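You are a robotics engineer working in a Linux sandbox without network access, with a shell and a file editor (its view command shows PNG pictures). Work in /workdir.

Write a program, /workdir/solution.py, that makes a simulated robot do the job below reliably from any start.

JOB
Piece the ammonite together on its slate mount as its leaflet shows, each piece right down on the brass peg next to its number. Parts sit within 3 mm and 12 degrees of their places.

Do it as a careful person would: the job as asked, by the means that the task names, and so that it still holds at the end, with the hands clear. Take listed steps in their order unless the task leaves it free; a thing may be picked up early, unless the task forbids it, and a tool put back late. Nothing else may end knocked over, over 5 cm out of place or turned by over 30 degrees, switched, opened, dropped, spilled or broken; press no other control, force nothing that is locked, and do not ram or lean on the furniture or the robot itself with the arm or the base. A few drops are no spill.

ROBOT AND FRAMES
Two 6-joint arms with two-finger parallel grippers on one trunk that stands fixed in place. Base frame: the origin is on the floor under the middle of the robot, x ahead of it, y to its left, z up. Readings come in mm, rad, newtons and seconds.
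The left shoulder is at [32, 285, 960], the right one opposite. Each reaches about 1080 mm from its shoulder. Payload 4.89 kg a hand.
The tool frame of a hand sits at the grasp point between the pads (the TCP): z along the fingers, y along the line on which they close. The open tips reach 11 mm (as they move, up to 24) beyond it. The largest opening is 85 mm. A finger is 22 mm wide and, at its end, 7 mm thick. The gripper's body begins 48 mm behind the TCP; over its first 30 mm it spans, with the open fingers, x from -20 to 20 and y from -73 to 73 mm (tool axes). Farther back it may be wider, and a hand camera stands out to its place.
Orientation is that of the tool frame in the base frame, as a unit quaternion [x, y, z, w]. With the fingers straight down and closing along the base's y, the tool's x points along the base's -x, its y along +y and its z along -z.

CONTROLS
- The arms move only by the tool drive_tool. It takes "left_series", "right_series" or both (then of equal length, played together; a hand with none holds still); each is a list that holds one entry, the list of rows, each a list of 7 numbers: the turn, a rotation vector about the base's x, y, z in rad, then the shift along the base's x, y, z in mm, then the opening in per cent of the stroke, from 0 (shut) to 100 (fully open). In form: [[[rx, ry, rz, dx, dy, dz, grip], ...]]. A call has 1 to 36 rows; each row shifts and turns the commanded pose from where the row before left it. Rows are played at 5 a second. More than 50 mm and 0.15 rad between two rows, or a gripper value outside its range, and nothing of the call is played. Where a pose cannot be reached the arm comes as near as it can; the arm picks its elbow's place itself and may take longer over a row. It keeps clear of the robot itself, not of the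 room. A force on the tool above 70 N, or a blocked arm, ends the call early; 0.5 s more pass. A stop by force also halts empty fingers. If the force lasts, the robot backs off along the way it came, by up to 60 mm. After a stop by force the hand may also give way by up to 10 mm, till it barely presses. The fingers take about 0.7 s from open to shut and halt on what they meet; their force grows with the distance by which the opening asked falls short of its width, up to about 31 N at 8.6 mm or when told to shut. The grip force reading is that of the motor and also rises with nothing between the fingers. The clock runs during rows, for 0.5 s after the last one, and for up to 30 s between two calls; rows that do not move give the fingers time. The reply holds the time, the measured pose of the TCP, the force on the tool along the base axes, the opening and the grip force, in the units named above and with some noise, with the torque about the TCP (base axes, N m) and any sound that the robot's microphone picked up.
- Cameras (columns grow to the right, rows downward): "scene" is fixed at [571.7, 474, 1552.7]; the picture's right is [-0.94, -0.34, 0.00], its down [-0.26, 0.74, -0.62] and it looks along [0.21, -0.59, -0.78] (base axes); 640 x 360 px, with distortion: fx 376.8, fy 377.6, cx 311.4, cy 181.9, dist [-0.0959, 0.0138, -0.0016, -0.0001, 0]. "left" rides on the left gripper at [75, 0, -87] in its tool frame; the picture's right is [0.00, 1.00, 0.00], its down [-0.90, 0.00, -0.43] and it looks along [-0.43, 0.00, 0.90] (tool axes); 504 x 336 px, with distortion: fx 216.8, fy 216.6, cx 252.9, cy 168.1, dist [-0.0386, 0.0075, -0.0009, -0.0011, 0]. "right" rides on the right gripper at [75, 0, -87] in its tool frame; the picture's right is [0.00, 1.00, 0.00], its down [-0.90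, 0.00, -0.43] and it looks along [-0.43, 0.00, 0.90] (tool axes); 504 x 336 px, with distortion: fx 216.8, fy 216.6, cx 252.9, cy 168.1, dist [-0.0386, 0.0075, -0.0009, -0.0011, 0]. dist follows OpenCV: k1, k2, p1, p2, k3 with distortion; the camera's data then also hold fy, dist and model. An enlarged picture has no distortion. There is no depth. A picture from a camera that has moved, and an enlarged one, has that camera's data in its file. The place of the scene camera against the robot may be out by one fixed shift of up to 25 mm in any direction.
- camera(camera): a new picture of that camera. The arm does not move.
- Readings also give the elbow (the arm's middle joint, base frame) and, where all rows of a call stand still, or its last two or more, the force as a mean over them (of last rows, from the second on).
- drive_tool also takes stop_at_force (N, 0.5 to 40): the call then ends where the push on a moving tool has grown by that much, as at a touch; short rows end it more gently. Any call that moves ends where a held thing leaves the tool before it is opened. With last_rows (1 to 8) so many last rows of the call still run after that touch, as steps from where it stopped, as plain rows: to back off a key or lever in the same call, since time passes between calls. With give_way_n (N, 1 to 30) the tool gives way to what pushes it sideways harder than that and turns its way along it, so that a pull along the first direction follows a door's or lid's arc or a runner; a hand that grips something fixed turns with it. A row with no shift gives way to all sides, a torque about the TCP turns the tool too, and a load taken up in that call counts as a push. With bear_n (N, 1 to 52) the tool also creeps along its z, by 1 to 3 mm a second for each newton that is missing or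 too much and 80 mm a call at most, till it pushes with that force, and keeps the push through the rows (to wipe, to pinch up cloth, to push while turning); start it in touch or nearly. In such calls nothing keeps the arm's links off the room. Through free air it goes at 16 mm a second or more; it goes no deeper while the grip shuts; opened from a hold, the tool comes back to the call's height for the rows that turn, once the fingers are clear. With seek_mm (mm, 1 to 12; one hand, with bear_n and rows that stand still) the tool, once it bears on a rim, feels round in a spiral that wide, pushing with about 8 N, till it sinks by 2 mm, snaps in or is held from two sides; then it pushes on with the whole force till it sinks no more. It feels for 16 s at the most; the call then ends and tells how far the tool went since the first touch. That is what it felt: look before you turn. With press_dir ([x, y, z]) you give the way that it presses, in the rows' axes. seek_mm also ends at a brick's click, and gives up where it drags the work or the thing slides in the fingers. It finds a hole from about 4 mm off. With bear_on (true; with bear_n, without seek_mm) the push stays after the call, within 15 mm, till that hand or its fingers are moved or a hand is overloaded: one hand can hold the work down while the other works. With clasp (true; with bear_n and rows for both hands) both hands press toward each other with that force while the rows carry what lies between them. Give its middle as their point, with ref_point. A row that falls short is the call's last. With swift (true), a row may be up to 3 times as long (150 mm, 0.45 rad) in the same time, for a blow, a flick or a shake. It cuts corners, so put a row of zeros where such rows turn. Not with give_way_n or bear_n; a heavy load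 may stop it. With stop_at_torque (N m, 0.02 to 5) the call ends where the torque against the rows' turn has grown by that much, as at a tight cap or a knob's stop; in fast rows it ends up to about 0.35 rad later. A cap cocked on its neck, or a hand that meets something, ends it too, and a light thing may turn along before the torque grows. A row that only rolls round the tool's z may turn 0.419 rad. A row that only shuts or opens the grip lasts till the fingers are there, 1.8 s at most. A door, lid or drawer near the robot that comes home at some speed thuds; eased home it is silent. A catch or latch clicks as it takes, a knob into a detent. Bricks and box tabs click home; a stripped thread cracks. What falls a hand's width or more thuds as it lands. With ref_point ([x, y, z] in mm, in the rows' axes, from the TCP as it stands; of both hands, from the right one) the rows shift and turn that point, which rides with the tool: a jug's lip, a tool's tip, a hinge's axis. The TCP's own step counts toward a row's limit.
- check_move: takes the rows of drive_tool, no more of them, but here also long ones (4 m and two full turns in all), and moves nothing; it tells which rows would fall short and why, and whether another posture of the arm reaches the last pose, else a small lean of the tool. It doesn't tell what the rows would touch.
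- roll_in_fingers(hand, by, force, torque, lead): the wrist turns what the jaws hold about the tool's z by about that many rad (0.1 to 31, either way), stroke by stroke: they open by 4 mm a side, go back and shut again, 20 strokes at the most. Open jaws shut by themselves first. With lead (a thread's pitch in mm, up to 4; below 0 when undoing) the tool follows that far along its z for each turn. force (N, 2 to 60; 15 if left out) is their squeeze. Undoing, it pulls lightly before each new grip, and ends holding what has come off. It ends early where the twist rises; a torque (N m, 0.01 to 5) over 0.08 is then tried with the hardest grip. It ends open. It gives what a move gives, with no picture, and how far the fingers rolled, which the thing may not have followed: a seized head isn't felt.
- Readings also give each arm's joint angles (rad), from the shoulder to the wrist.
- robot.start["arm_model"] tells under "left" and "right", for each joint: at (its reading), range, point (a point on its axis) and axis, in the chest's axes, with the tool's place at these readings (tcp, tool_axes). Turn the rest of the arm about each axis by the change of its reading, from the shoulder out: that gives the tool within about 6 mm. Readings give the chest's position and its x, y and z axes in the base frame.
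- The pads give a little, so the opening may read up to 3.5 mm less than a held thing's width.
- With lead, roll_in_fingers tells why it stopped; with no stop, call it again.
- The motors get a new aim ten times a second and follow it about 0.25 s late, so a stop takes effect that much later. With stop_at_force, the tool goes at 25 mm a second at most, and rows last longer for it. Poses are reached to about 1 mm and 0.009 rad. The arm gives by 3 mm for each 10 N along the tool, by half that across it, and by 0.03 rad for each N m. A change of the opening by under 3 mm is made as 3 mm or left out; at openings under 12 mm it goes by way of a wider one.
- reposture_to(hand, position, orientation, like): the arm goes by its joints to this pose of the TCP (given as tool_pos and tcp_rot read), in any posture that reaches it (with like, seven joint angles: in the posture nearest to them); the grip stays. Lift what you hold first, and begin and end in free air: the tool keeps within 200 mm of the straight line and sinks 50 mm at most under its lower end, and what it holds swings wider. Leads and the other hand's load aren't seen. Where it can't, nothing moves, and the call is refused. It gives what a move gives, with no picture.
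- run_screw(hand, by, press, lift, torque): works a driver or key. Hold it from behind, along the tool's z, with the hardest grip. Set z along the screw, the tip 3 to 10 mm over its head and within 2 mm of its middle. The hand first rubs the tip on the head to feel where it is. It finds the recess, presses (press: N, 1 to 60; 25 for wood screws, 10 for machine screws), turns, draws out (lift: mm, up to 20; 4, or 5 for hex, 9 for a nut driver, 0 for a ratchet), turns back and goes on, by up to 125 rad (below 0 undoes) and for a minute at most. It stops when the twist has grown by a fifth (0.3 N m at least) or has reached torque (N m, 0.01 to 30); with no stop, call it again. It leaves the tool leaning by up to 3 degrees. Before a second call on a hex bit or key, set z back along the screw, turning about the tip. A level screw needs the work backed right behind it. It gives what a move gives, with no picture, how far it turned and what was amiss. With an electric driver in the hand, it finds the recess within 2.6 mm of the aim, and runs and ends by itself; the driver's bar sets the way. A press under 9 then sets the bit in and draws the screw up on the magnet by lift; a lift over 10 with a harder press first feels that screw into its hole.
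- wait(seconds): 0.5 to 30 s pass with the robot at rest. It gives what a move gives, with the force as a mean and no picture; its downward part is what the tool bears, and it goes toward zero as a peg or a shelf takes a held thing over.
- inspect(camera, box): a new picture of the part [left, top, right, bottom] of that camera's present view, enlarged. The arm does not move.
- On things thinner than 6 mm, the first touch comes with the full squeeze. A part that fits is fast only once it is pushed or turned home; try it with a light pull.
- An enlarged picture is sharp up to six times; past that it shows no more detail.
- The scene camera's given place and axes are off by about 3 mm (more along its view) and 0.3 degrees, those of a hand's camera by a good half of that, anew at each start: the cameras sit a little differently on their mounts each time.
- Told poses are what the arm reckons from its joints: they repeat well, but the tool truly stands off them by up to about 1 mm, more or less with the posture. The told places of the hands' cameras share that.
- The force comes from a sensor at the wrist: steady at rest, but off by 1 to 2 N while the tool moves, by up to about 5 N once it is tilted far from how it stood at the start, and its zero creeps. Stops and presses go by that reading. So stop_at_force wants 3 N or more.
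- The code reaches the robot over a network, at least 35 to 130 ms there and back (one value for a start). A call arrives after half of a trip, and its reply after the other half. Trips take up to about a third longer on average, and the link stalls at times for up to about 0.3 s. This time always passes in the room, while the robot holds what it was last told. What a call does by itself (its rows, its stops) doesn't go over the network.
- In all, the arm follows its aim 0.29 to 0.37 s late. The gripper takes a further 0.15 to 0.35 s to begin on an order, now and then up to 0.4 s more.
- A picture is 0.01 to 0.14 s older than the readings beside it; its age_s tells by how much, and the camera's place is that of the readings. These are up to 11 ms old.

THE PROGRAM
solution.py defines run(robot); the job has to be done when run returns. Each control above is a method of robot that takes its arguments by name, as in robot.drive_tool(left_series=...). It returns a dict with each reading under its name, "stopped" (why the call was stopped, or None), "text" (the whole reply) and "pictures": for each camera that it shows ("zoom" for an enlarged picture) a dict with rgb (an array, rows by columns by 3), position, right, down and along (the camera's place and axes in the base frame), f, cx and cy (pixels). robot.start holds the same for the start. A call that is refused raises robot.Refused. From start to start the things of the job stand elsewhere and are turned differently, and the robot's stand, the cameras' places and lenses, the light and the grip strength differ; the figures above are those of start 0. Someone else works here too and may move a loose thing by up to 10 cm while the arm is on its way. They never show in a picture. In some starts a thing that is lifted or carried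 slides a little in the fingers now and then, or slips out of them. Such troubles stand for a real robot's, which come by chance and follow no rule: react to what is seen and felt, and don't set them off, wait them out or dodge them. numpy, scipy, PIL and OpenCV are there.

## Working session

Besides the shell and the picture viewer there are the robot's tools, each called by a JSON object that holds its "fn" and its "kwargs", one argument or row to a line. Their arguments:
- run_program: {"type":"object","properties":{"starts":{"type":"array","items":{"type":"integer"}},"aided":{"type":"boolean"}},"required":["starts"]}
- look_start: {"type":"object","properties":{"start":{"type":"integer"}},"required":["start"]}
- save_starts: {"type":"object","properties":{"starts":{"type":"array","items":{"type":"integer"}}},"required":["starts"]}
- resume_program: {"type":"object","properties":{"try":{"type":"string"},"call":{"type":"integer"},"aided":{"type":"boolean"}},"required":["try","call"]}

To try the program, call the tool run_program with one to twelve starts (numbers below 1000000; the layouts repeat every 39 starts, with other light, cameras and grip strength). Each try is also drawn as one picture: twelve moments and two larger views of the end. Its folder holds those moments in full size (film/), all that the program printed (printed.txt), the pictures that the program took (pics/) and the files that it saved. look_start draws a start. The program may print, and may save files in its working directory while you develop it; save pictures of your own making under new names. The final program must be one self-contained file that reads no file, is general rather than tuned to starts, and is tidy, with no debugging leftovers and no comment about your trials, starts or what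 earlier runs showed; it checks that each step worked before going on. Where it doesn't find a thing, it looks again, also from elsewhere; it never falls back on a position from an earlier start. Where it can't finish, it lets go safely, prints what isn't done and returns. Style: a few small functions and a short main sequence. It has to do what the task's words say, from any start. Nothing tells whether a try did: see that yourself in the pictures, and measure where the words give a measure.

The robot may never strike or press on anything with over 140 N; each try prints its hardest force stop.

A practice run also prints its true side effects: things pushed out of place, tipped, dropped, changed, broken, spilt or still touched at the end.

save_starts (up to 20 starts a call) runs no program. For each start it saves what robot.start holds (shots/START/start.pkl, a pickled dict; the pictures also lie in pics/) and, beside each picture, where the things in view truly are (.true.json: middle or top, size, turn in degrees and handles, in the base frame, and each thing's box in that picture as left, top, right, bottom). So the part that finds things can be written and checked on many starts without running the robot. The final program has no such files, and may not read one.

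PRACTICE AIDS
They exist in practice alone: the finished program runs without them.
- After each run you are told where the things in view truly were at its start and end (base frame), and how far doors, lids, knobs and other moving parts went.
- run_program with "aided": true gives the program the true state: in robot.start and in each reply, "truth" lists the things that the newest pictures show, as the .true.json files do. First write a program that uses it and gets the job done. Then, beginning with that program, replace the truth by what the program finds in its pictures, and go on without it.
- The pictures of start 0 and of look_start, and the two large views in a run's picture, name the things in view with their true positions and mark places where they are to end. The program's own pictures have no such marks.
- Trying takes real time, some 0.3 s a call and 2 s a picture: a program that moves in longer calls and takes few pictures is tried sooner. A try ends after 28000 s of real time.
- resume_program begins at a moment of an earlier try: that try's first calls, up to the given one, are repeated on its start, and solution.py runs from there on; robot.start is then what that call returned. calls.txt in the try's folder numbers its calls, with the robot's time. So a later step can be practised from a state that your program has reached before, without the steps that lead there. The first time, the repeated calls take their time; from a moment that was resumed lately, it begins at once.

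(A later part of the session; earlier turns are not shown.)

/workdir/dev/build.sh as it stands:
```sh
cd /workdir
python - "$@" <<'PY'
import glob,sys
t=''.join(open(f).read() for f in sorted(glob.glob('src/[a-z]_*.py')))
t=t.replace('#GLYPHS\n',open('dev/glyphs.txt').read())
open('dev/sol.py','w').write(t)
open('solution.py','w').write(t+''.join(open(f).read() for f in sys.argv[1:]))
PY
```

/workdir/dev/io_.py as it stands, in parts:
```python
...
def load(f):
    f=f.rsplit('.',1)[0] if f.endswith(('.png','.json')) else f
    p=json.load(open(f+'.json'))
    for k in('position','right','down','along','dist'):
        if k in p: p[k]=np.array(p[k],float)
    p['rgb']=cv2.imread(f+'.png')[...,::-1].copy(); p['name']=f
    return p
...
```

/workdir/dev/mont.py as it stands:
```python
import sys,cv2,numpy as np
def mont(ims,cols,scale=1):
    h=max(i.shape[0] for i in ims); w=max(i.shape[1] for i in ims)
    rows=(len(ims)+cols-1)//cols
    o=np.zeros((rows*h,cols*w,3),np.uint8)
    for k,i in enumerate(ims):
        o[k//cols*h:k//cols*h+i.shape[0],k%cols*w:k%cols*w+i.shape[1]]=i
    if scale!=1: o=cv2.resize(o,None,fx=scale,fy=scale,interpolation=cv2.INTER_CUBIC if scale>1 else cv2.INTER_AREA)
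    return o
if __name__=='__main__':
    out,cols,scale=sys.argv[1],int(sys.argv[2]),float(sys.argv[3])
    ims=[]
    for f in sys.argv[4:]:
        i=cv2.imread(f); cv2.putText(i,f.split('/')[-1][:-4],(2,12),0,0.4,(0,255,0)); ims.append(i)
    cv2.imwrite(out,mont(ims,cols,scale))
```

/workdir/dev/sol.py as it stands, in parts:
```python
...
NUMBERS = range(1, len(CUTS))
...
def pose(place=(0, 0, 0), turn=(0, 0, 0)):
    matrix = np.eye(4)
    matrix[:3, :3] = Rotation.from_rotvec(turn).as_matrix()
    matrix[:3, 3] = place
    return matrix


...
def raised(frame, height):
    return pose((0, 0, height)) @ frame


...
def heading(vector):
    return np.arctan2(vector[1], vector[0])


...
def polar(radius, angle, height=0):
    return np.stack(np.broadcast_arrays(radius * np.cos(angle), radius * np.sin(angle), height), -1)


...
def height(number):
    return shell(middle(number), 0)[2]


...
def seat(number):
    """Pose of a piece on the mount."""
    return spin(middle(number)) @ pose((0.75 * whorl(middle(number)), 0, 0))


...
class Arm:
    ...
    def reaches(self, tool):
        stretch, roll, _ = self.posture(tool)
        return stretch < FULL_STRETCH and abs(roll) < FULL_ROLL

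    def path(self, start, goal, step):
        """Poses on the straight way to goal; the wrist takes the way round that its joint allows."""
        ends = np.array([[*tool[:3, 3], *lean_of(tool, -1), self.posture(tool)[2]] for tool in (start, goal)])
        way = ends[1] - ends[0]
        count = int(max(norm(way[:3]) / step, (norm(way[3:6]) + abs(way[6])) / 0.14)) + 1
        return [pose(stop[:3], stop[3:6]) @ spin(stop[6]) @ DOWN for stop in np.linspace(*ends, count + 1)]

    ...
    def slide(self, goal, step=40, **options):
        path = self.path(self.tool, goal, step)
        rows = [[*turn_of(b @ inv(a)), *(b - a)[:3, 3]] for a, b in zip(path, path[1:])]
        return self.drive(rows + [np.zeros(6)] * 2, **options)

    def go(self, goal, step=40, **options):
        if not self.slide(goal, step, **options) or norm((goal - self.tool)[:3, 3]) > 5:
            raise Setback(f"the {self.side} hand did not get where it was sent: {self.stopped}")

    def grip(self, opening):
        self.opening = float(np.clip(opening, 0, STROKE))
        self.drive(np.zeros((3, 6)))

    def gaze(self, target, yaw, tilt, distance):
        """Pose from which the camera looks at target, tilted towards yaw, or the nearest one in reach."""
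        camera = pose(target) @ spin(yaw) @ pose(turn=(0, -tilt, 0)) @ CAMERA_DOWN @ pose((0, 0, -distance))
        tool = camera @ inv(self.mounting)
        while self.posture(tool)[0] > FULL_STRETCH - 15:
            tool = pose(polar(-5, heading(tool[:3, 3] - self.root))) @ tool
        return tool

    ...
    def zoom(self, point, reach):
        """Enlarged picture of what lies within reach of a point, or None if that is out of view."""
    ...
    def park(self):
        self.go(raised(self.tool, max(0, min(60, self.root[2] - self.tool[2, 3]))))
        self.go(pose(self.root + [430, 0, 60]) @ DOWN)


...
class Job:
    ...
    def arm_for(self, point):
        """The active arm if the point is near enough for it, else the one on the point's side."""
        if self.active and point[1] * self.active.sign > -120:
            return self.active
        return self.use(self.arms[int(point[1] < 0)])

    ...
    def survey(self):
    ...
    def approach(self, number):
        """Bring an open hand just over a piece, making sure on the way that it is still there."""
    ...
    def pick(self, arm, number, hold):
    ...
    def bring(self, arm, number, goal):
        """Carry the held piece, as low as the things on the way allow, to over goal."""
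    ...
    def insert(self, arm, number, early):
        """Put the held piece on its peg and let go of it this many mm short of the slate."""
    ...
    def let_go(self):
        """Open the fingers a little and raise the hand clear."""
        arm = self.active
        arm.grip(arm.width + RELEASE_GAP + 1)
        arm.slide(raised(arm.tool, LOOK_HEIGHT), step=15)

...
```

```bash
cd /workdir; grep -v "in hand\|carry at\|exact" runs/012_start25/printed.txt | cut -c1-170 | head -90
```

```text
mount [768.5  16.  757.4] 497 239 542
calibrated left [-1.71  0.2   0.15] [769.42  13.96 757.83]
calibrated right [ 1.1  -2.1  -0.38] [769.96  13.97 758.97]
survey [1, 2, 3, 4, 5, 6, 7, 8, 9, 10, 11, 12, 13, 14]
plan 1 left 0.2(p-0 c0 y-6 l0.43 e0 w21) None 114.7
  mount [345 205] [-0.47  0.02 -0.88]
  down [-0.13 -0.18  0.01] [1.0, 1.3, 2.4] None
  let go at [-0.11  0.8   0.78]
  RESULT 1 [-0.2   0.39 -0.01] [0.1 0.4 0.3]
plan 2 left 0.2(p-0 c0 y-6 l0.43 e0 w22) None 146.4
  mount [330 176] [ 0.13 -0.15 -0.05]
  down [ 0.07  0.1  -0.2 ] [0.0, 2.1, 2.5] None
  let go at [-0.02  0.28  0.39]
  RESULT 2 [ 0.1  -0.37 -0.28] [-0.   0.1 -0. ]
plan 3 right 0.2(p-0 c0 y-6 l0.43 e0 w25) None 175.6
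  mount [344 212] [0.33 0.56 0.86]
  down [ 0.31  0.36 -0.54] [0.0, -3.1, 2.9] None
  let go at [0.16 0.95 1.07]
  RESULT 3 [-0.13 -0.21 -0.08] [-0.1  0.4 -0.1]
plan 4 left 1.5(p5 c-4 y-6 l0.40 e0 w26) None 213.0
  mount [347 227] [-0.58 -0.22 -0.62]
  down [ 0.97  0.65 -0.58] [1.6, -2.5, 2.6] None
  let go at [-0.49  0.6   0.42]
  RESULT 4 [-0.24 -0.57 -0.14] [-0.2  0.3 -0.2]
plan 5 left 0.2(p-0 c0 y-6 l0.43 e0 w29) None 251.5
  mount [237 145] [-0.1   0.02 -0.05]
  down [-0.24  0.22  6.71] [1.5, -0.2, 1.4] stopped in row 5 (left hand): the force on the tool changed by as much
  SEEK [ 1.8   0.35 -0.3 ] d in row 3 (left hand): it sank and bears again, or is held from two sides; the commanded pose is now the measured one
  let go at [-0.46  0.54  0.46]
  RESULT 5 [-0.19  0.09  0.01] [ 0.  -0.   0.1]
plan 6 right 0.0(p-0 c0 y-6 l0.40 e0 w30) None 294.1
  mount [170  92] [0.4  0.19 1.05]
  down [ 0.72 -0.45 -0.45] [0.0, -2.8, 1.4] None
  let go at [-0.09  0.6   0.25]
  RESULT 6 [ 0.22 -0.28 -0.18] [-0.  -0.  -0.1]
plan 7 right 0.0(p-0 c0 y-6 l0.40 e0 w33) None 334.0
  mount [127  61] [ 0.13 -0.38 -0.18]
  down [ 0.45 -0.24 -0.13] [0.0, 0.3, 2.4] None
  let go at [-0.38  0.73  1.01]
  RESULT 7 [-0.2  -0.15  0.36] [-0.  -0.1 -0.2]
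plan 8 left 0.0(p-0 c0 y-6 l0.40 e0 w35) None 374.5
  mount [103  84] [-0.51 -0.11 -1.07]
  down [ 0.64 -0.01  0.18] [3.0, 1.8, 3.3] None
  let go at [-0.37  0.14 -0.02]
  RESULT 8 [-0.13  0.32  0.32] [-0.3  0.1  0.1]
plan 9 right 2.3(p-0 c0 y-6 l0.49 e4 w38) None 419.0
  mount [ 78 102] [0.63 0.31 1.14]
  down [0.07 0.2  2.47] [-0.2, -0.2, -0.8] None
  let go at [ 0.14 -0.05  2.74]
  RESULT 9 [-0.05 -0.14 -0.31] [-0.3  0.2 -0.9]
plan 10 left 2.3(p-0 c0 y-6 l0.49 e4 w40) None 455.4
  mount [74 66] [-0.55 -0.28 -1.06]
  down [ 0.15 -0.28  2.39] [0.6, 1.6, 1.2] None
  let go at [-0.06 -0.07  2.47]
  RESULT 10 [0.47 0.43 0.35] [ 0.1 -0.1 -0.4]
plan 11 left 2.3(p-0 c0 y-6 l0.49 e4 w43) None 493.6
  mount [70 68] [ 0.16  0.13 -0.15]
  down [0.34 0.79 3.06] [-0.1, 1.0, -0.5] None
  let go at [0.35 0.49 2.89]
  RESULT 11 [0.34 0.49 0.22] [-0.8  0.3 -1.3]
plan 12 left 2.3(p-0 c0 y-6 l0.49 e4 w46) None 531.9
  mount [ 67 130] [-0.27 -0.11  0.06]
  down [0.13 0.56 2.61] [0.4, -1.3, 0.2] None
  let go at [-0.1  -0.49  2.46]
  RESULT 12 [-0.45  0.38  0.02] [ 0.3 -0.  -0.4]
plan 13 right 2.1(p-0 c-4 y-6 l0.46 e2 w49) None 564.6
  mount [ 71 113] [0.38 0.15 0.86]
  down [0.47 0.16 0.7 ] [0.1, -0.8, -0.5] None
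  let go at [-0.14  1.5   1.69]
  RESULT 13 [-0.13  0.52  0.58] [ 0.   0.4 -0.4]
plan 14 left 1.9(p-0 c0 y-6 l0.52 e2 w52) None 603.9
  mount [33 82] [-0.12 -0.16 -0.57]
  down [0.73 0.33 5.04] [0.3, 0.4, -0.7] stopped in row 5 (left hand): the force on the tool changed by as much
  SEEK [ 1.25  1.34 -0.49] d in row 3 (left hand): it sank and bears again, or is held from two sides; the commanded pose is now the measured one
  let go at [-0.02  0.87 -0.06]
  RESULT 14 [-0.1   0.94 -0.27] [ 0.6 -0.2  0.8]
  mount [  1 241] [-0.19  0.21 -0.16]
  RESULT 1 [-0.41  0.12  0.16] [-0.2  0.3 -0.1]
  RESULT 2 [ 0.04 -0.41 -0.03] [-0.3 -0.1 -0. ]
  RESULT 3 [ 0.31 -0.19 -0.32] [-0.3  0.4  0.3]
  RESULT 4 [-0.51 -0.34 -0.27] [0.2 0.3 1.5]
  RESULT 5 [-0.73 -0.58  0.17] [0.3 0.1 0.6]
  RESULT 6 [-0.66 -0.25 -0.18] [0.1 0.  0. ]
  RESULT 7 [-1.14 -0.24  0.6 ] [ 0.2 -0.1 -0.1]
  RESULT 8 [-0.9   0.71  0.52] [-0.1 -0.2  0.3]
  RESULT 9 none
  RESULT 10 [0.23 0.5  0.27] [-0.1 -0.1 -0.3]
  RESULT 11 [0.2  0.11 0.13] [-0.7  0.1 -1.3]
  RESULT 12 [-0.14  0.39  0.01] [ 0.6  0.3 -0.4]
  RESULT 13 [ 0.1 -0.8  0.2] [-0.5 -0.2 -0.4]
```

View /workdir/runs/012_start5/film.png

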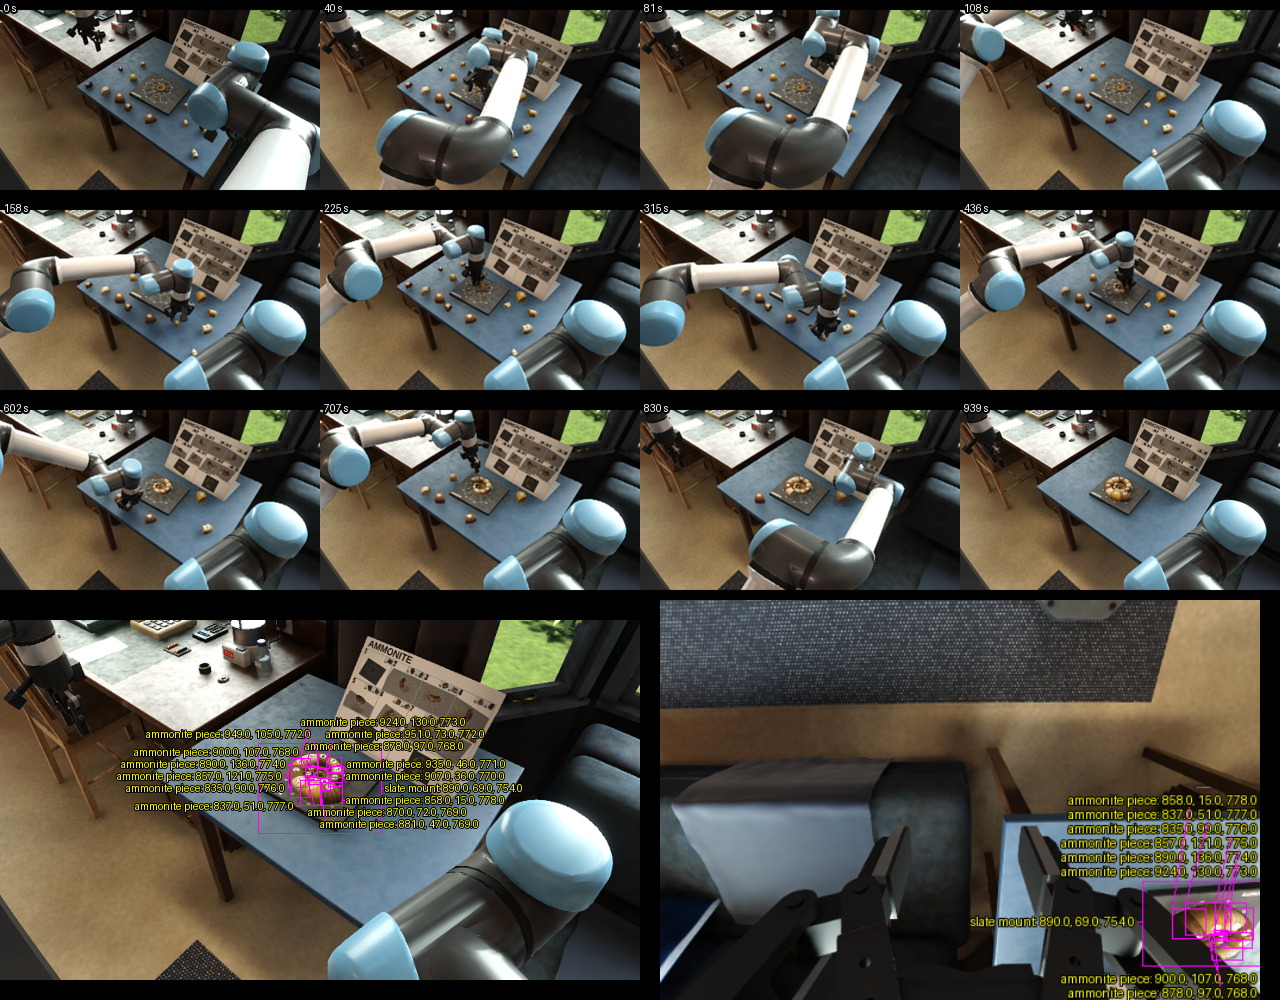

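```bash
cd /workdir && ls runs/012_start25/pics/*.png | tail -15 > /tmp/l.txt; python dev/mont.py /tmp/m.png 5 0.5 $(cat /tmp/l.txt); cat dev/io_.py; grep -v "in hand\|carry at\|exact\|RESULT" runs/012_start5/printed.txt | cut -c1-130 | head -120
```

```text
import json,glob,cv2,numpy as np,sys
sys.path.insert(0,'/workdir/dev')
from common import *
from mont import mont
def load(f):
    f=f.rsplit('.',1)[0] if f.endswith(('.png','.json')) else f
    p=json.load(open(f+'.json'))
    for k in('position','right','down','along','dist'):
        if k in p: p[k]=np.array(p[k],float)
    p['rgb']=cv2.imread(f+'.png')[...,::-1].copy(); p['name']=f
    return p
def ortho(p,c,yaw,half,res):
    g=np.arange(-half,half,res)+res/2
    u,v=np.meshgrid(g,-g)
    cs,sn=np.cos(yaw),np.sin(yaw)
    X=np.stack([c[0]+cs*u-sn*v,c[1]+sn*u+cs*v,np.full_like(u,c[2])],-1)
    q=proj(p,X).astype(np.float32)
    return cv2.remap(p['rgb'],q[...,0],q[...,1],cv2.INTER_LINEAR)
def show(im,f='/tmp/a.png'): cv2.imwrite(f,im[...,::-1] if im.ndim==3 else im)
mount [902.5  77.9 757.6] 468 232 542
calibrated left [0.13 1.24 1.1 ] [903.25  78.58 757.45]
calibrated right [-1.87  1.1  -0.7 ] [903.54  78.17 758.86]
survey [1, 2, 3, 4, 5, 6, 7, 8, 9, 10, 11, 12, 13, 14]
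plan 1 right 0.0(p-0 c0 y174 l0.25 e0 w21) [ 776. -121.  741.] 114.3
plan 1 left 0.2(p-0 c0 y-6 l0.43 e0 w21) None 144.1
SETBACK the left hand did not get where it was sent: stopped in row 4 (left hand): the held thing left the tool; the commanded pos
  mount [481 304] [-0.32  0.45 -1.51]
plan 1 left 2.5(p-0 c0 y-166 l0.25 e0 w25) [ 776. -121.  739.] 175.3
plan 1 left 0.2(p-0 c0 y-6 l0.43 e0 w21) None 201.2
  mount [348 224] [0.26 0.07 0.2 ]
  down [ 0.24 -0.38 -0.58] [-0.6, -0.1, 2.3] None
  let go at [0.08 1.7  1.48]
plan 2 left 0.2(p-0 c0 y-6 l0.43 e0 w22) None 235.4
  mount [331 187] [-0.17 -0.2  -0.14]
  down [-0.14  0.35 -0.56] [-0.4, 0.6, 2.8] None
  let go at [-0.41  0.31  0.06]
plan 3 right 0.0(p-0 c0 y174 l0.25 e0 w25) [ 701. -196.  739.] 265.4
plan 3 left 0.2(p-0 c0 y-6 l0.43 e0 w25) None 294.7
  mount [337 244] [0.02 0.16 0.28]
  down [ 0.21  0.26 -0.54] [-0.6, -0.7, 2.0] None
  let go at [-0.25  0.59  0.32]
plan 4 left 1.5(p15 c0 y174 l0.26 e0 w26) [951. 304. 740.] 333.1
SETBACK the left hand did not get where it was sent: stopped in row 5 (left hand): the held thing left the tool; the commanded pos
  mount [368 293] [-0.11 -0.1  -0.27]
plan 4 left 0.2(p-0 c0 y-6 l0.43 e0 w26) None 366.6
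  mount [317 210] [0.06 0.14 0.18]
  down [1.11 0.33 2.29] [0.5, -0.7, 1.0] stopped in row 7 (left hand): the force on the tool changed by as much
  SEEK [ 0.9   1.27 -0.8 ] d in row 3 (left hand): it sank and bears again, or is held from two sides; the commanded pose is now t
  let go at [-0.54  0.95  0.18]
plan 5 left 0.6(p5 c0 y-6 l0.43 e0 w29) None 406.6
  mount [213 121] [-0.17 -0.03  0.03]
  down [ 1.29 -0.09 -0.41] [0.5, -1.7, 2.3] None
  let go at [-0.3   0.94  1.02]
plan 6 right 0.0(p-0 c0 y174 l0.25 e0 w30) [ 901. -121.  739.] 445.1
plan 6 right 2.4(p20 c0 y-6 l0.46 e2 w30) None 480.7
  mount [153 106] [-0.14 -0.73  2.09]
  down [0.22 0.05 0.76] [0.5, -0.3, -0.9] None
  let go at [-0.16  0.61  1.3 ]
plan 7 right 0.0(p-0 c0 y174 l0.25 e0 w34) [676.  54. 741.] 513.3
plan 7 right 5.5(p45 c0 y-6 l0.61 e2 w33) None 548.3
  mount [115 148] [ 0.43 -0.1  -0.33]
  down [-0.09  0.    1.35] [-0.2, -3.0, 0.1] None
  let go at [-0.73 -0.41  1.76]
plan 8 left 1.9(p15 c0 y174 l0.49 e0 w35) None 584.6
  mount [55 93] [-0.05  0.62 -1.21]
  down [-0.7  -1.21 -0.27] [-0.7, -0.5, 2.4] None
  let go at [ 0.28 -0.16 -0.23]
plan 9 right 0.0(p-0 c0 y174 l0.25 e0 w38) [675.  54. 740.] 630.5
plan 9 left 3.1(p5 c0 y174 l0.52 e4 w38) None 665.4
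  mount [44 93] [-0.1  -0.03  0.18]
  down [-0.96  0.22  4.12] [-0.9, -2.6, 3.1] None
  let go at [0.75 0.77 4.42]
plan 10 left 2.3(p-0 c0 y-6 l0.49 e4 w40) None 707.4
  mount [75 67] [ 0.06 -0.08  0.01]
  down [0.39 0.43 2.41] [0.3, 0.4, -0.3] None
  let go at [0.15 0.15 2.68]
plan 11 left 2.3(p-0 c0 y174 l0.49 e4 w43) None 741.9
  mount [ 37 116] [0.31 0.03 0.1 ]
  down [-1.   -0.27  2.65] [1.8, -3.0, -0.3] None
  let go at [0.95 0.04 2.98]
plan 12 left 2.3(p-0 c0 y-6 l0.49 e4 w46) None 773.7
  mount [ 66 122] [-0.01  0.05  0.08]
  down [0.2  0.16 4.69] [0.0, -0.8, 0.6] stopped in row 6 (left hand): the force on the tool changed by as much
  SEEK [1.28 0.92 0.07] d in row 3 (left hand): it sank and bears again, or is held from two sides; the commanded pose is now the 
  let go at [0.89 1.4  1.25]
plan 13 right 2.0(p20 c0 y174 l0.25 e0 w50) [ 925. -146.  740.] 818.2
plan 13 right 2.1(p-0 c-4 y-6 l0.46 e2 w49) None 852.0
  mount [ 70 119] [ 0.18 -0.26  1.94]
  down [0.48 0.32 0.27] [0.5, -0.4, -1.4] None
  let go at [0.05 1.15 0.95]
plan 14 left 1.9(p-0 c0 y-6 l0.52 e2 w52) None 886.3
  mount [33 81] [ 0.04  0.19 -1.51]
  down [ 1.14 -0.01  0.85] [-0.2, -3.2, -1.5] None
  let go at [-0.31  1.04  2.36]
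  mount [  0 227] [-0.56 -0.16 -0.61]
FITTED 13 938.6
```

View /tmp/m.png

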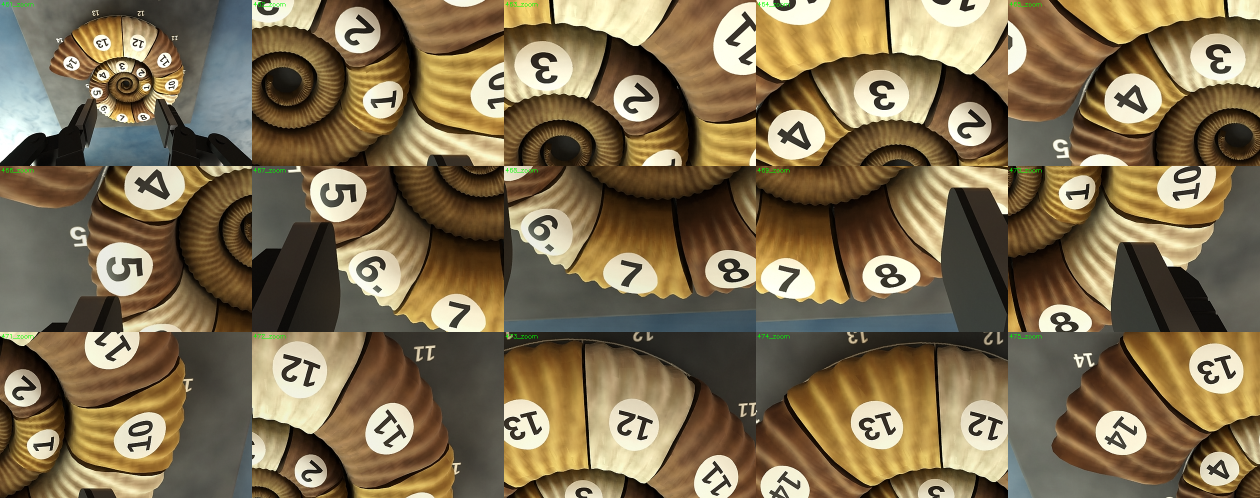

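```bash
cd /workdir && sed -n 5,24p runs/012_start5/printed.txt | cut -c1-260; echo ...; grep -n -B6 -A10 "SETBACK" runs/012_start5/printed.txt | tail -18 | cut -c1-200; head -3 runs/012_start5/calls.txt | cut -c1-200; awk 'NR>=92 && NR<=112' runs/012_start5/calls.txt | cut -c1-220
```

```text
plan 1 right 0.0(p-0 c0 y174 l0.25 e0 w21) [ 776. -121.  741.] 114.3
  exact [-0.3 -0.1 -0.2] [ 804.2 -151.   741.5] [-0.8 -0.2  0. ]
  in hand [-0.63 -0.14 -0.04] [-0.6 -0.1  1.8] 20.4 [0.2, -0.5, -0.8]
  carry at 19
  in hand [-0.02  0.01  0.01] [0.1 0.1 0. ] 20.4 [-0.1, -0.5, 0.0]
plan 1 left 0.2(p-0 c0 y-6 l0.43 e0 w21) None 144.1
  exact [ 0.  -1.  -1.8] [ 775.1 -120.8  738.9] [ 0.1 -0.5  0. ]
  in hand [ 0.75 -0.23  0.53] [ 0.5  0.2 -0.5] 20.4 [0.5, -0.3, -0.3]
  carry at 37
SETBACK the left hand did not get where it was sent: stopped in row 4 (left hand): the held thing left the tool; the commanded pose is now the measured one
  mount [481 304] [-0.32  0.45 -1.51]
  RESULT 1 none
plan 1 left 2.5(p-0 c0 y-166 l0.25 e0 w25) [ 776. -121.  739.] 175.3
  exact [ 0.1  0.4 -0.3] [806.6 -80.5 739.7] [-0.7 -0.5  0. ]
  in hand [-1.19 -0.1   0.13] [-0.2 -0.6 21. ] 20.4 [0.3, -0.4, -0.7]
  carry at 23
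  in hand [-0.04  0.02 -0.03] [-0.   0.1 -0. ] 20.4 [0.5, 0.0, -0.2]
plan 1 left 0.2(p-0 c0 y-6 l0.43 e0 w21) None 201.2
  exact [-0.  -0.6 -1. ] [ 774.6 -120.7  739. ] [ 0.2 -0.5  0. ]
  in hand [ 0.74 -1.03 -1.93] [ 0.1 -0.2 -0.8] 19.6 [-0.4, 0.2, 0.1]
...
--
58-  let go at [-0.25  0.59  0.32]
59-  RESULT 3 [-0.03 -0.34 -0.6 ] [-0.1  0.3  0.3]
60-plan 4 left 1.5(p15 c0 y174 l0.26 e0 w26) [951. 304. 740.] 333.1
61-  exact [-0.1  0.1 -0.1] [1011.5  299.   739.4] [-0.2 -0.1  0. ]
62-  in hand [-1.24  0.41 -0.04] [0.2 0.9 0.4] 26.0 [-0.1, -0.7, -0.4]
63-  carry at 17
64:SETBACK the left hand did not get where it was sent: stopped in row 5 (left hand): the held thing left the tool; the commanded pose is now the measured one
65-  mount [368 293] [-0.11 -0.1  -0.27]
66-  RESULT 1 [ 0.45 -0.12  0.3 ] [-0.3  0.5 -3.5]
67-  RESULT 2 [ 0.12 -0.02  0.23] [-0.2 -0.3  0.4]
68-  RESULT 3 [-0.   -0.59  0.23] [-0.1 -0.2  0.5]
69-  RESULT 4 none
70-plan 4 left 0.2(p-0 c0 y-6 l0.43 e0 w26) None 366.6
71-  exact [-0.1 -0.  -0.2] [946.7 304.6 739.1] [ 0.  -0.2  0. ]
72-  in hand [ 0.73  0.03 -0.46] [ 0.2  0.4 -0.7] 25.6 [0.3, 0.1, -1.0]
73-  carry at 47
74-  in hand [ 0.15  0.12 -3.26] [-0.7 -0.4  0.2] 24.8 [-0.1, 0.8, -0.2]
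1 1.2 s drive_tool
2 3.7 s drive_tool
3 4.9 s drive_tool
92 137.4 s drive_tool
93 139.1 s drive_tool
94 141.0 s drive_tool
95 142.7 s drive_tool
96 144.1 s drive_tool
97 145.8 s drive_tool
98 150.4 s drive_tool
99 154.7 s drive_tool
100 154.8 s inspect
101 158.4 s drive_tool
102 158.4 s inspect
103 160.5 s drive_tool
104 163.0 s drive_tool
105 164.6 s drive_tool
106 164.7 s inspect
107 166.3 s drive_tool
108 167.6 s drive_tool
109 169.0 s drive_tool
110 171.1 s drive_tool
111 172.9 s drive_tool
112 172.9 s inspect
```

```bash
cd /workdir && grep -n "in hand\|plan" runs/012_start5/printed.txt | cut -c1-110 | awk '{print}' | head -130
```

```text
5:plan 1 right 0.0(p-0 c0 y174 l0.25 e0 w21) [ 776. -121.  741.] 114.3
7:  in hand [-0.63 -0.14 -0.04] [-0.6 -0.1  1.8] 20.4 [0.2, -0.5, -0.8]
9:  in hand [-0.02  0.01  0.01] [0.1 0.1 0. ] 20.4 [-0.1, -0.5, 0.0]
10:plan 1 left 0.2(p-0 c0 y-6 l0.43 e0 w21) None 144.1
12:  in hand [ 0.75 -0.23  0.53] [ 0.5  0.2 -0.5] 20.4 [0.5, -0.3, -0.3]
17:plan 1 left 2.5(p-0 c0 y-166 l0.25 e0 w25) [ 776. -121.  739.] 175.3
19:  in hand [-1.19 -0.1   0.13] [-0.2 -0.6 21. ] 20.4 [0.3, -0.4, -0.7]
21:  in hand [-0.04  0.02 -0.03] [-0.   0.1 -0. ] 20.4 [0.5, 0.0, -0.2]
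22:plan 1 left 0.2(p-0 c0 y-6 l0.43 e0 w21) None 201.2
24:  in hand [ 0.74 -1.03 -1.93] [ 0.1 -0.2 -0.8] 19.6 [-0.4, 0.2, 0.1]
26:  in hand [-0.09 -0.08 -0.04] [-0.1  0.2 -0.1] 19.6 [0.3, -0.6, 0.5]
28:  in hand [0.07 0.03 0.02] [ 0.  -0.2  0.1] 19.6 [0.1, 0.2, -0.1]
30:  in hand [-0.01  2.1   1.81] [2.3 0.4 0.4] 19.6 [-0.6, -0.1, 2.3]
33:plan 2 left 0.2(p-0 c0 y-6 l0.43 e0 w22) None 235.4
35:  in hand [ 0.77 -0.38 -0.23] [ 0.3  0.3 -0.1] 21.6 [-0.2, -0.1, 0.3]
37:  in hand [0.05 0.04 0.02] [ 0.1 -0.2 -0.1] 21.6 [0.7, -0.4, 0.6]
39:  in hand [-0.04 -0.08 -0.09] [-0.   0.1  0. ] 21.6 [0.4, 0.1, 0.9]
41:  in hand [0.05 0.54 0.45] [ 0.6 -0.  -0.1] 21.6 [-0.4, 0.6, 2.8]
44:plan 3 right 0.0(p-0 c0 y174 l0.25 e0 w25) [ 701. -196.  739.] 265.4
46:  in hand [-0.6  -0.14  0.09] [ 0.2 -0.4  0.6] 24.4 [-0.1, -0.5, -0.5]
48:  in hand [-0.01 -0.01  0.01] [ 0.  0. -0.] 24.4 [0.2, -0.5, -0.1]
49:plan 3 left 0.2(p-0 c0 y-6 l0.43 e0 w25) None 294.7
51:  in hand [ 0.76 -0.16  0.  ] [ 0.1 -0.2 -0.8] 24.4 [0.4, 0.2, 0.0]
53:  in hand [ 0.05  0.04 -0.  ] [ 0.1 -0.1  0.1] 24.4 [-0.4, -0.4, -0.2]
55:  in hand [-0.   -0.01 -0.01] [-0.  0.  0.] 24.4 [-0.1, -0.2, 0.1]
57:  in hand [-0.    1.    0.77] [1.1 0.2 0. ] 24.4 [-0.6, -0.7, 2.0]
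60:plan 4 left 1.5(p15 c0 y174 l0.26 e0 w26) [951. 304. 740.] 333.1
62:  in hand [-1.24  0.41 -0.04] [0.2 0.9 0.4] 26.0 [-0.1, -0.7, -0.4]
70:plan 4 left 0.2(p-0 c0 y-6 l0.43 e0 w26) None 366.6
72:  in hand [ 0.73  0.03 -0.46] [ 0.2  0.4 -0.7] 25.6 [0.3, 0.1, -1.0]
74:  in hand [ 0.15  0.12 -3.26] [-0.7 -0.4  0.2] 24.8 [-0.1, 0.8, -0.2]
76:  in hand [ 0.02 -0.   -0.  ] [-0. -0. -0.] 24.8 [0.0, -0.5, 0.4]
79:  in hand [-0.15  0.49  0.67] [0.8 0.6 0.8] 24.8 [0.3, 0.0, 0.0]
82:plan 5 left 0.6(p5 c0 y-6 l0.43 e0 w29) None 406.6
84:  in hand [ 0.86 -0.08 -0.56] [ 0.1 -0.4 -0.3] 28.4 [0.0, -0.1, -1.6]
86:  in hand [-0.32 -0.58 -2.84] [-1.4  1.1 -0.2] 27.6 [-0.2, -0.6, -0.3]
88:  in hand [ 0.   -0.01 -0.03] [ 0.  0. -0.] 27.6 [0.1, 0.2, -0.4]
90:  in hand [-0.15  1.12  0.94] [1.4 0.4 0.1] 27.6 [0.5, -1.7, 2.3]
93:plan 6 right 0.0(p-0 c0 y174 l0.25 e0 w30) [ 901. -121.  739.] 445.1
95:  in hand [-0.67 -0.15  0.78] [0.2 0.  0.8] 30.4 [0.1, 0.1, -0.5]
97:  in hand [ 0.03  0.03 -0.04] [-0.  -0.1 -0.1] 30.4 [0.2, 0.3, -0.4]
98:plan 6 right 2.4(p20 c0 y-6 l0.46 e2 w30) None 480.7
100:  in hand [ 0.61  0.96 -0.45] [-0.2 -0.2  1.2] 29.2 [-0.1, -1.2, -1.2]
102:  in hand [-0.08  0.   -0.03] [0.  0.2 0. ] 29.2 [-0.3, -0.6, -1.5]
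104:  in hand [0.01 0.41 0.26] [ 0.8 -0.   0.3] 29.2 [0.0, -0.7, -1.2]
106:  in hand [-0.05  0.49  0.35] [ 0.9  0.1 -0.1] 29.2 [0.5, -0.3, -0.9]
109:plan 7 right 0.0(p-0 c0 y174 l0.25 e0 w34) [676.  54. 741.] 513.3
111:  in hand [-0.56  0.86 -0.6 ] [ 0.1 -0.2 -0.1] 33.6 [0.2, -0.1, -1.1]
113:  in hand [-0.01  0.01 -0.03] [-0.  0.  0.] 33.6 [1.0, -0.3, -0.8]
114:plan 7 right 5.5(p45 c0 y-6 l0.61 e2 w33) None 548.3
116:  in hand [ 0.7   0.16 -0.42] [-0.3 -0.6  0.8] 31.6 [-0.8, -3.2, -2.5]
118:  in hand [-0.08  0.   -0.03] [0.  0.1 0. ] 31.6 [-0.7, -2.8, -2.3]
120:  in hand [-0.02 -0.01 -0.03] [-0.  0. -0.] 31.6 [-0.9, -2.6, -1.8]
122:  in hand [-0.12 -0.54  0.1 ] [-1.2  0.2 -0.3] 31.6 [-0.2, -3.0, 0.1]
125:plan 8 left 1.9(p15 c0 y174 l0.49 e0 w35) None 584.6
127:  in hand [-0.92 -0.02 -0.25] [-0.1  0.2  0.8] 34.8 [-0.1, -0.5, -0.8]
129:  in hand [-0.06  0.01 -0.03] [-0.   0.1 -0.1] 34.8 [0.1, -1.5, -0.9]
131:  in hand [-0.16 -0.44  0.24] [-0.7  0.3 -0.3] 34.8 [0.8, -0.6, -0.3]
133:  in hand [ 0.06 -0.01 -0.01] [-0.3 -0.1  0.7] 34.8 [-0.7, -0.5, 2.4]
136:plan 9 right 0.0(p-0 c0 y174 l0.25 e0 w38) [675.  54. 740.] 630.5
138:  in hand [-0.51 -0.46  0.33] [ 0.2 -0.3 -0.3] 38.8 [-0.1, -0.5, -1.1]
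140:  in hand [ 0.   -0.01 -0.05] [-0.1  0.  -0. ] 38.8 [0.0, -0.5, -1.0]
141:plan 9 left 3.1(p5 c0 y174 l0.52 e4 w38) None 665.4
143:  in hand [-0.94  0.3  -0.41] [-0.  -0.  -0.2] 37.2 [0.1, -0.5, -1.3]
145:  in hand [ 0.26  2.33 -4.16] [ 3.6 -2.  -3.4] 35.6 [-0.2, -0.7, -1.5]
147:  in hand [-0.05  0.38 -0.26] [ 0.5  0.1 -0.4] 35.6 [1.0, -0.7, -0.6]
149:  in hand [-0.02 -0.01  0.  ] [-0.1 -0.   0.4] 35.6 [-0.9, -2.6, 3.1]
152:plan 10 left 2.3(p-0 c0 y-6 l0.49 e4 w40) None 707.4
154:  in hand [ 0.7  -0.65  0.59] [-0.1  0.1 -0.8] 39.6 [0.1, 0.3, -1.2]
156:  in hand [-0.09 -0.63 -5.39] [-1.1  0.2 -0.4] 38.0 [0.3, -0.7, -0.9]
158:  in hand [-0.02 -0.02 -0.  ] [-0.   0.  -0.1] 38.0 [-0.1, 0.0, -1.0]
160:  in hand [-0.02 -0.02 -0.02] [-0.   0.   0.1] 38.0 [0.3, 0.4, -0.3]
163:plan 11 left 2.3(p-0 c0 y174 l0.49 e4 w43) None 741.9
165:  in hand [-0.93 -0.66 -0.22] [0.2 0.1 0.3] 43.2 [0.7, -0.3, -1.7]
167:  in hand [-0.01 -0.02  0.06] [0. 0. 0.] 43.2 [0.6, -0.1, -1.1]
169:  in hand [ 0.4   0.5  -0.35] [ 0.4 -0.6  0.5] 43.2 [1.0, -0.2, -1.3]
171:  in hand [-0.02  0.59 -0.22] [ 1.7 -0.4 -0.7] 42.8 [1.8, -3.0, -0.3]
174:plan 12 left 2.3(p-0 c0 y-6 l0.49 e4 w46) None 773.7
176:  in hand [ 0.72 -0.11 -0.1 ] [ 0.1  0.5 -0.2] 44.8 [0.0, -0.2, -1.2]
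178:  in hand [0.   0.02 0.  ] [ 0.  0. -0.] 44.8 [0.1, -0.1, -1.1]
180:  in hand [ 0.01 -0.02 -0.02] [-0. -0. -0.] 44.8 [-0.5, -0.6, -0.7]
183:  in hand [0.2  1.38 0.7 ] [ 1.5 -0.3 -0.4] 44.8 [1.4, -1.1, 1.3]
186:plan 13 right 2.0(p20 c0 y174 l0.25 e0 w50) [ 925. -146.  740.] 818.2
188:  in hand [-0.23  0.43 -0.34] [-0.   0.5  0. ] 49.6 [0.0, -1.1, -3.0]
190:  in hand [ 0.03 -0.01  0.04] [ 0.  -0.1 -0. ] 49.6 [0.2, -1.5, -2.6]
191:plan 13 right 2.1(p-0 c-4 y-6 l0.46 e2 w49) None 852.0
193:  in hand [ 0.11  0.7  -0.35] [0.2 0.4 0.2] 48.4 [0.3, 0.2, -2.0]
195:  in hand [ 0.04  0.01 -0.03] [ 0.1 -0.1 -0. ] 48.4 [0.2, -0.4, -1.8]
197:  in hand [-0.03  0.   -0.01] [ 0.  0. -0.] 48.4 [0.2, -0.4, -1.6]
199:  in hand [-0.01  1.04  0.64] [0.8 0.1 0.1] 48.4 [0.5, -0.4, -1.4]
202:plan 14 left 1.9(p-0 c0 y-6 l0.52 e2 w52) None 886.3
204:  in hand [0.48 0.37 0.05] [0.3 0.7 1.1] 50.8 [-0.3, -0.3, -2.1]
206:  in hand [ 0.45 -0.45 -0.26] [-0.3 -0.8 -1.1] 50.8 [0.2, 0.3, -1.8]
208:  in hand [ 0.01  0.02 -0.02] [ 0. -0. -0.] 50.8 [0.2, 0.0, -2.1]
210:  in hand [-0.18  1.79  1.08] [ 1.4  0.4 -0. ] 50.8 [-0.2, -3.2, -1.5]
```

```bash
cd /workdir && cat > dev/x_drop.py <<'EOF'


def run(robot):
    import pickle
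    job=Job(robot); S=job.scene; job.survey()
    rng=np.random.default_rng(1)
    spots={1:(-80,-125,0,-1),2:(70,-125,0,-1),4:(0,95,0,1),5:(-117,-60,-1,0),6:(133,-70,1,0),8:(-117,30,-1,0),9:(133,20,1,0),12:(-5,-125,0,-1),14:(-80,95,0,1),13:(80,95,0,1)}
    pegs={3:13,7:11,10:5,11:8}
    at={}
    for k in NUMBERS:
        try:
            arm,hold,stop=job.approach(k); job.pick(arm,k,hold)
            if k in spots:
                x,y,dx,dy=spots[k]; o=rng.uniform(0.1,0.45)*height(k); p=(x+dx*o,y+dy*o,0)
            else: p=seat(pegs[k])[:3,3]+polar(rng.uniform(.3,.5)*height(k),rng.uniform(0,7))
            for i in range(30):
                goal=S.mount@pose(p,(0,0,rng.uniform(0,7)))
                if arm.reaches(raised(goal,60)@job.grip): break
            job.bring(arm,k,raised(goal,25)); arm.go(raised(goal,16)@job.grip,step=5,stop_at_force=5)
            arm.grip(arm.width+14); arm.go(raised(arm.tool,70))
            S.loose[k]=raised(goal,-8); at[k]=goal; print('DROP',k,goal[:3,3].round(),round(np.degrees(heading(goal[:3,0]))))
        except Setback as e: print('X',k,e); job.let_go()
    shots=[]
    for k,g in at.items():
        t=g[:3,3]+[0,0,5]; arm=job.arm_for(t)
        for yaw,tilt in np.radians([(0,10),(-120,45),(-60,50),(0,50),(60,50),(120,45)]):
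            tool=arm.gaze(t,heading(t-arm.root)+yaw,tilt,230)
            if not arm.reaches(tool): print('skip',k,yaw); continue
            if not arm.slide(tool): print('stopped',arm.stopped)
            v=arm.zoom(t,60)
            if v: shots.append((k,np.degrees(yaw),np.degrees(tilt),v.rgb.astype(np.uint8),v.camera,v.focal,v.centre))
    pickle.dump((S.mount,at,shots),open('drops.pkl','wb'))
    job.active.park()
EOF
bash dev/build.sh dev/x_drop.py
```

```text
(no output)
```

{"fn": "run_program", "kwargs": {
  "starts": [25],
  "aided": true
}}

```text
start 25: the program ran to its end; ended at 816 s after 431 calls; force stops 0; side effects: none; picture: runs/013_start25/film.png
truly, at the start (base frame, mm): slate mount middle [757.0, 5.0, 754.0], turned -86.0 degrees; ammonite piece middle [737.0, -184.0, 750.0], turned 144.0 degrees; ammonite piece middle [809.0, 297.0, 750.0], turned 178.0 degrees; ammonite piece middle [679.0, -320.0, 751.0], turned -106.0 degrees; ammonite piece middle [954.0, 165.0, 751.0], turned -162.0 degrees; ammonite piece middle [631.0, 364.0, 752.0], turned 42.0 degrees; ammonite piece middle [823.0, -207.0, 753.0], turned 149.0 degrees; ammonite piece middle [895.0, -292.0, 754.0], turned -111.0 degrees; ammonite piece middle [796.0, 207.0, 754.0], turned -133.0 degrees; ammonite piece middle [760.0, -323.0, 755.0], turned 40.0 degrees; ammonite piece middle [871.0, 223.0, 756.0], turned -9.0 degrees; ammonite piece middle [671.0, -217.0, 757.0], turned -19.0 degrees; ammonite piece middle [700.0, 286.0, 758.0], turned -135.0 degrees; ammonite piece middle [904.0, -203.0, 759.0], turned -142.0 degrees; ammonite piece middle [674.0, 192.0, 760.0], turned 80.0 degrees
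truly, at the end (base frame, mm): slate mount middle [757.0, 5.0, 754.0], turned -86.0 degrees; ammonite piece middle [585.0, 77.0, 750.0], turned -168.0 degrees; ammonite piece middle [589.0, -71.0, 751.0], turned 156.0 degrees; ammonite piece middle [718.0, 12.0, 770.0], turned 28.0 degrees; ammonite piece middle [896.0, 80.0, 752.0], turned 20.0 degrees; ammonite piece middle [683.0, 150.0, 754.0], turned -101.0 degrees; ammonite piece middle [690.0, -165.0, 755.0], turned 49.0 degrees; ammonite piece middle [723.0, 76.0, 775.0], turned -36.0 degrees; ammonite piece middle [796.0, 205.0, 754.0], turned -135.0 degrees; ammonite piece middle [802.0, -137.0, 765.0], turned 5.0 degrees; ammonite piece middle [767.0, -42.0, 779.0], turned 22.0 degrees; ammonite piece middle [832.0, 28.0, 780.0], turned -159.0 degrees; ammonite piece middle [625.0, 23.0, 767.0], turned 55.0 degrees; ammonite piece middle [908.0, -58.0, 762.0], turned 95.0 degrees; ammonite piece middle [674.0, 193.0, 760.0], turned 80.0 degrees
 -0.   0.6] [ 822.  -206.   740.7] [ 0.1 -0.1  0. ]
  in hand [ 0.4  -0.    0.16] [ 0.1  0.2 -0.4] 29.6 [0.0, -0.3, -1.2]
  carry at 56
  in hand [-0.05 -0.02 -0.04] [0.  0.1 0. ] 29.6 [0.4, -0.1, -0.7]
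DROP 6 [ 709. -129.  759.] -130
plan 7 right 0.0(p-0 c0 y-6 l0.40 e0 w33) None 300.2
  exact [ 0.2 -0.3 -0.2] [ 893.  -292.9  741.3] [ 0.   0.4 -0. ]
  in hand [ 0.39 -0.2  -0.45] [ 0.  -0.  -0.1] 32.8 [0.0, -0.2, -1.2]
  carry at 56
  in hand [-0.02 -0.01 -0.03] [ 0.   0.  -0.1] 32.8 [0.1, -0.4, -1.0]
DROP 7 [721.  68. 759.] -33
plan 8 left 0.0(p-0 c0 y-6 l0.40 e0 w35) None 329.1
  exact [-0.1 -0.3 -0.2] [794.  206.8 740.2] [ 0.2  0.2 -0. ]
X 8 piece 8 is not seen in the fingers
plan 9 right 0.0(p-0 c0 y-6 l0.40 e0 w38) None 353.7
  exact [ 0.1 -0.1  0.4] [ 762.  -322.6  740.7] [-0.2 -0.1  0. ]
  in hand [ 0.59 -0.19  0.27] [-0.   0.  -0.6] 38.0 [0.2, -0.3, -1.5]
  carry at 56
  in hand [ 0.    0.02 -0.06] [ 0.2 -0.   0. ] 38.0 [0.2, -0.1, -1.0]
DROP 9 [ 799. -125.  759.] -5
plan 10 left 0.0(p-0 c0 y-6 l0.40 e0 w40) None 383.4
  exact [ 0.  -0.4 -0.4] [871.6 222.8 740.1] [-0.2 -0.2  0. ]
  in hand [ 0.8  -0.51 -0.39] [-0.3  0.5 -1.1] 40.0 [0.8, 0.9, -1.5]
  carry at 56
  in hand [0.01 0.01 0.  ] [-0. -0.  0.] 40.0 [0.7, 1.6, -0.9]
DROP 10 [764. -35. 759.] 26
plan 11 right 0.4(p-0 c0 y-6 l0.40 e2 w43) None 413.9
  exact [ 0.2 -0.1 -0.5] [ 745.7 -234.9  741.2] [-0.6  0.3  0. ]
  in hand [ 0.4   0.05 -0.68] [ 0.2 -0.2 -1.3] 43.2 [-0.1, -0.1, -1.6]
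  carry at 56
  in hand [0.01 0.1  0.02] [ 0.1 -0.  -0. ] 43.2 [-0.1, -0.6, -1.5]
DROP 11 [824.  31. 759.] -156
plan 12 left 0.0(p-0 c0 y-6 l0.40 e0 w46) None 448.3
  exact [-0.1 -1.  -0.3] [698.5 286.1 740.3] [-0.2  0.3  0. ]
  in hand [ 0.76 -1.02 -0.24] [ 0.2  0.1 -0.9] 45.6 [0.1, 1.3, -1.2]
  carry at 56
  in hand [0.06 0.02 0.01] [-0.  -0.1  0.1] 45.6 [0.2, 1.9, -0.3]
DROP 12 [635.  10. 759.] 25
plan 13 right 0.0(p-0 c0 y-6 l0.40 e0 w49) None 481.9
  exact [ 0.1 -0.5 -0.8] [ 902.4 -203.   741.5] [ 0.2  0.5 -0. ]
  in hand [ 0.51  0.66 -0.61] [ 0.4  0.1 -0.3] 48.8 [-0.3, -0.2, -2.2]
  carry at 56
  in hand [ 0.08 -0.12 -0.17] [ 0.1 -0.2  0.1] 48.8 [0.3, -0.5, -1.8]
DROP 13 [876. -59. 759.] 121
plan 14 left 2.2(p10 c0 y-6 l0.52 e2 w52) None 512.5
  exact [ 0.8 -0.5 -0.6] [674.3 195.3 740. ] [ 1.  0. -0.]
X 14 the left hand did not get where it was sent: stopped in row 10 (left hand): the force on the tool changed by as much as was asked; the commanded pose now lies on the row's line, as far along as the tool got
```

```bash
cd /workdir; ls runs/013_start25; grep -n "^X\|DROP\|skip\|stopped" runs/013_start25/printed.txt | cut -c1-150; python - <<'EOF'
import pickle,sys,cv2,numpy as np
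sys.path.insert(0,'dev')
from mont import mont
M,at,shots=pickle.load(open('runs/013_start25/drops.pkl','rb'))
ims=[]
for k,y,t,rgb,*_ in shots:
    if t<20 or abs(y)<1:
        i=rgb[...,::-1].copy(); cv2.putText(i,f'{k} y{y:.0f} t{t:.0f}',(5,30),0,1,(0,255,0),2); ims.append(i)
cv2.imwrite('/tmp/m.png',mont(ims,6,0.5)); print(len(shots),rgb.shape)
EOF
```

```text
calls.txt
drops.pkl
film
film.png
pics
printed.txt
solution.py
10:DROP 1 [635.  85. 759.] -65
16:DROP 2 [647. -64. 759.] -66
22:DROP 3 [702.  -5. 759.] -114
28:DROP 4 [870.  20. 759.] -75
34:DROP 5 [702. 136. 759.] 130
40:DROP 6 [ 709. -129.  759.] -130
46:DROP 7 [721.  68. 759.] -33
49:X 8 piece 8 is not seen in the fingers
55:DROP 9 [ 799. -125.  759.] -5
61:DROP 10 [764. -35. 759.] 26
67:DROP 11 [824.  31. 759.] -156
73:DROP 12 [635.  10. 759.] 25
79:DROP 13 [876. -59. 759.] 121
82:X 14 the left hand did not get where it was sent: stopped in row 10 (left hand): the force on the tool changed by as much as was asked; the command
72 (332, 504, 3)
```

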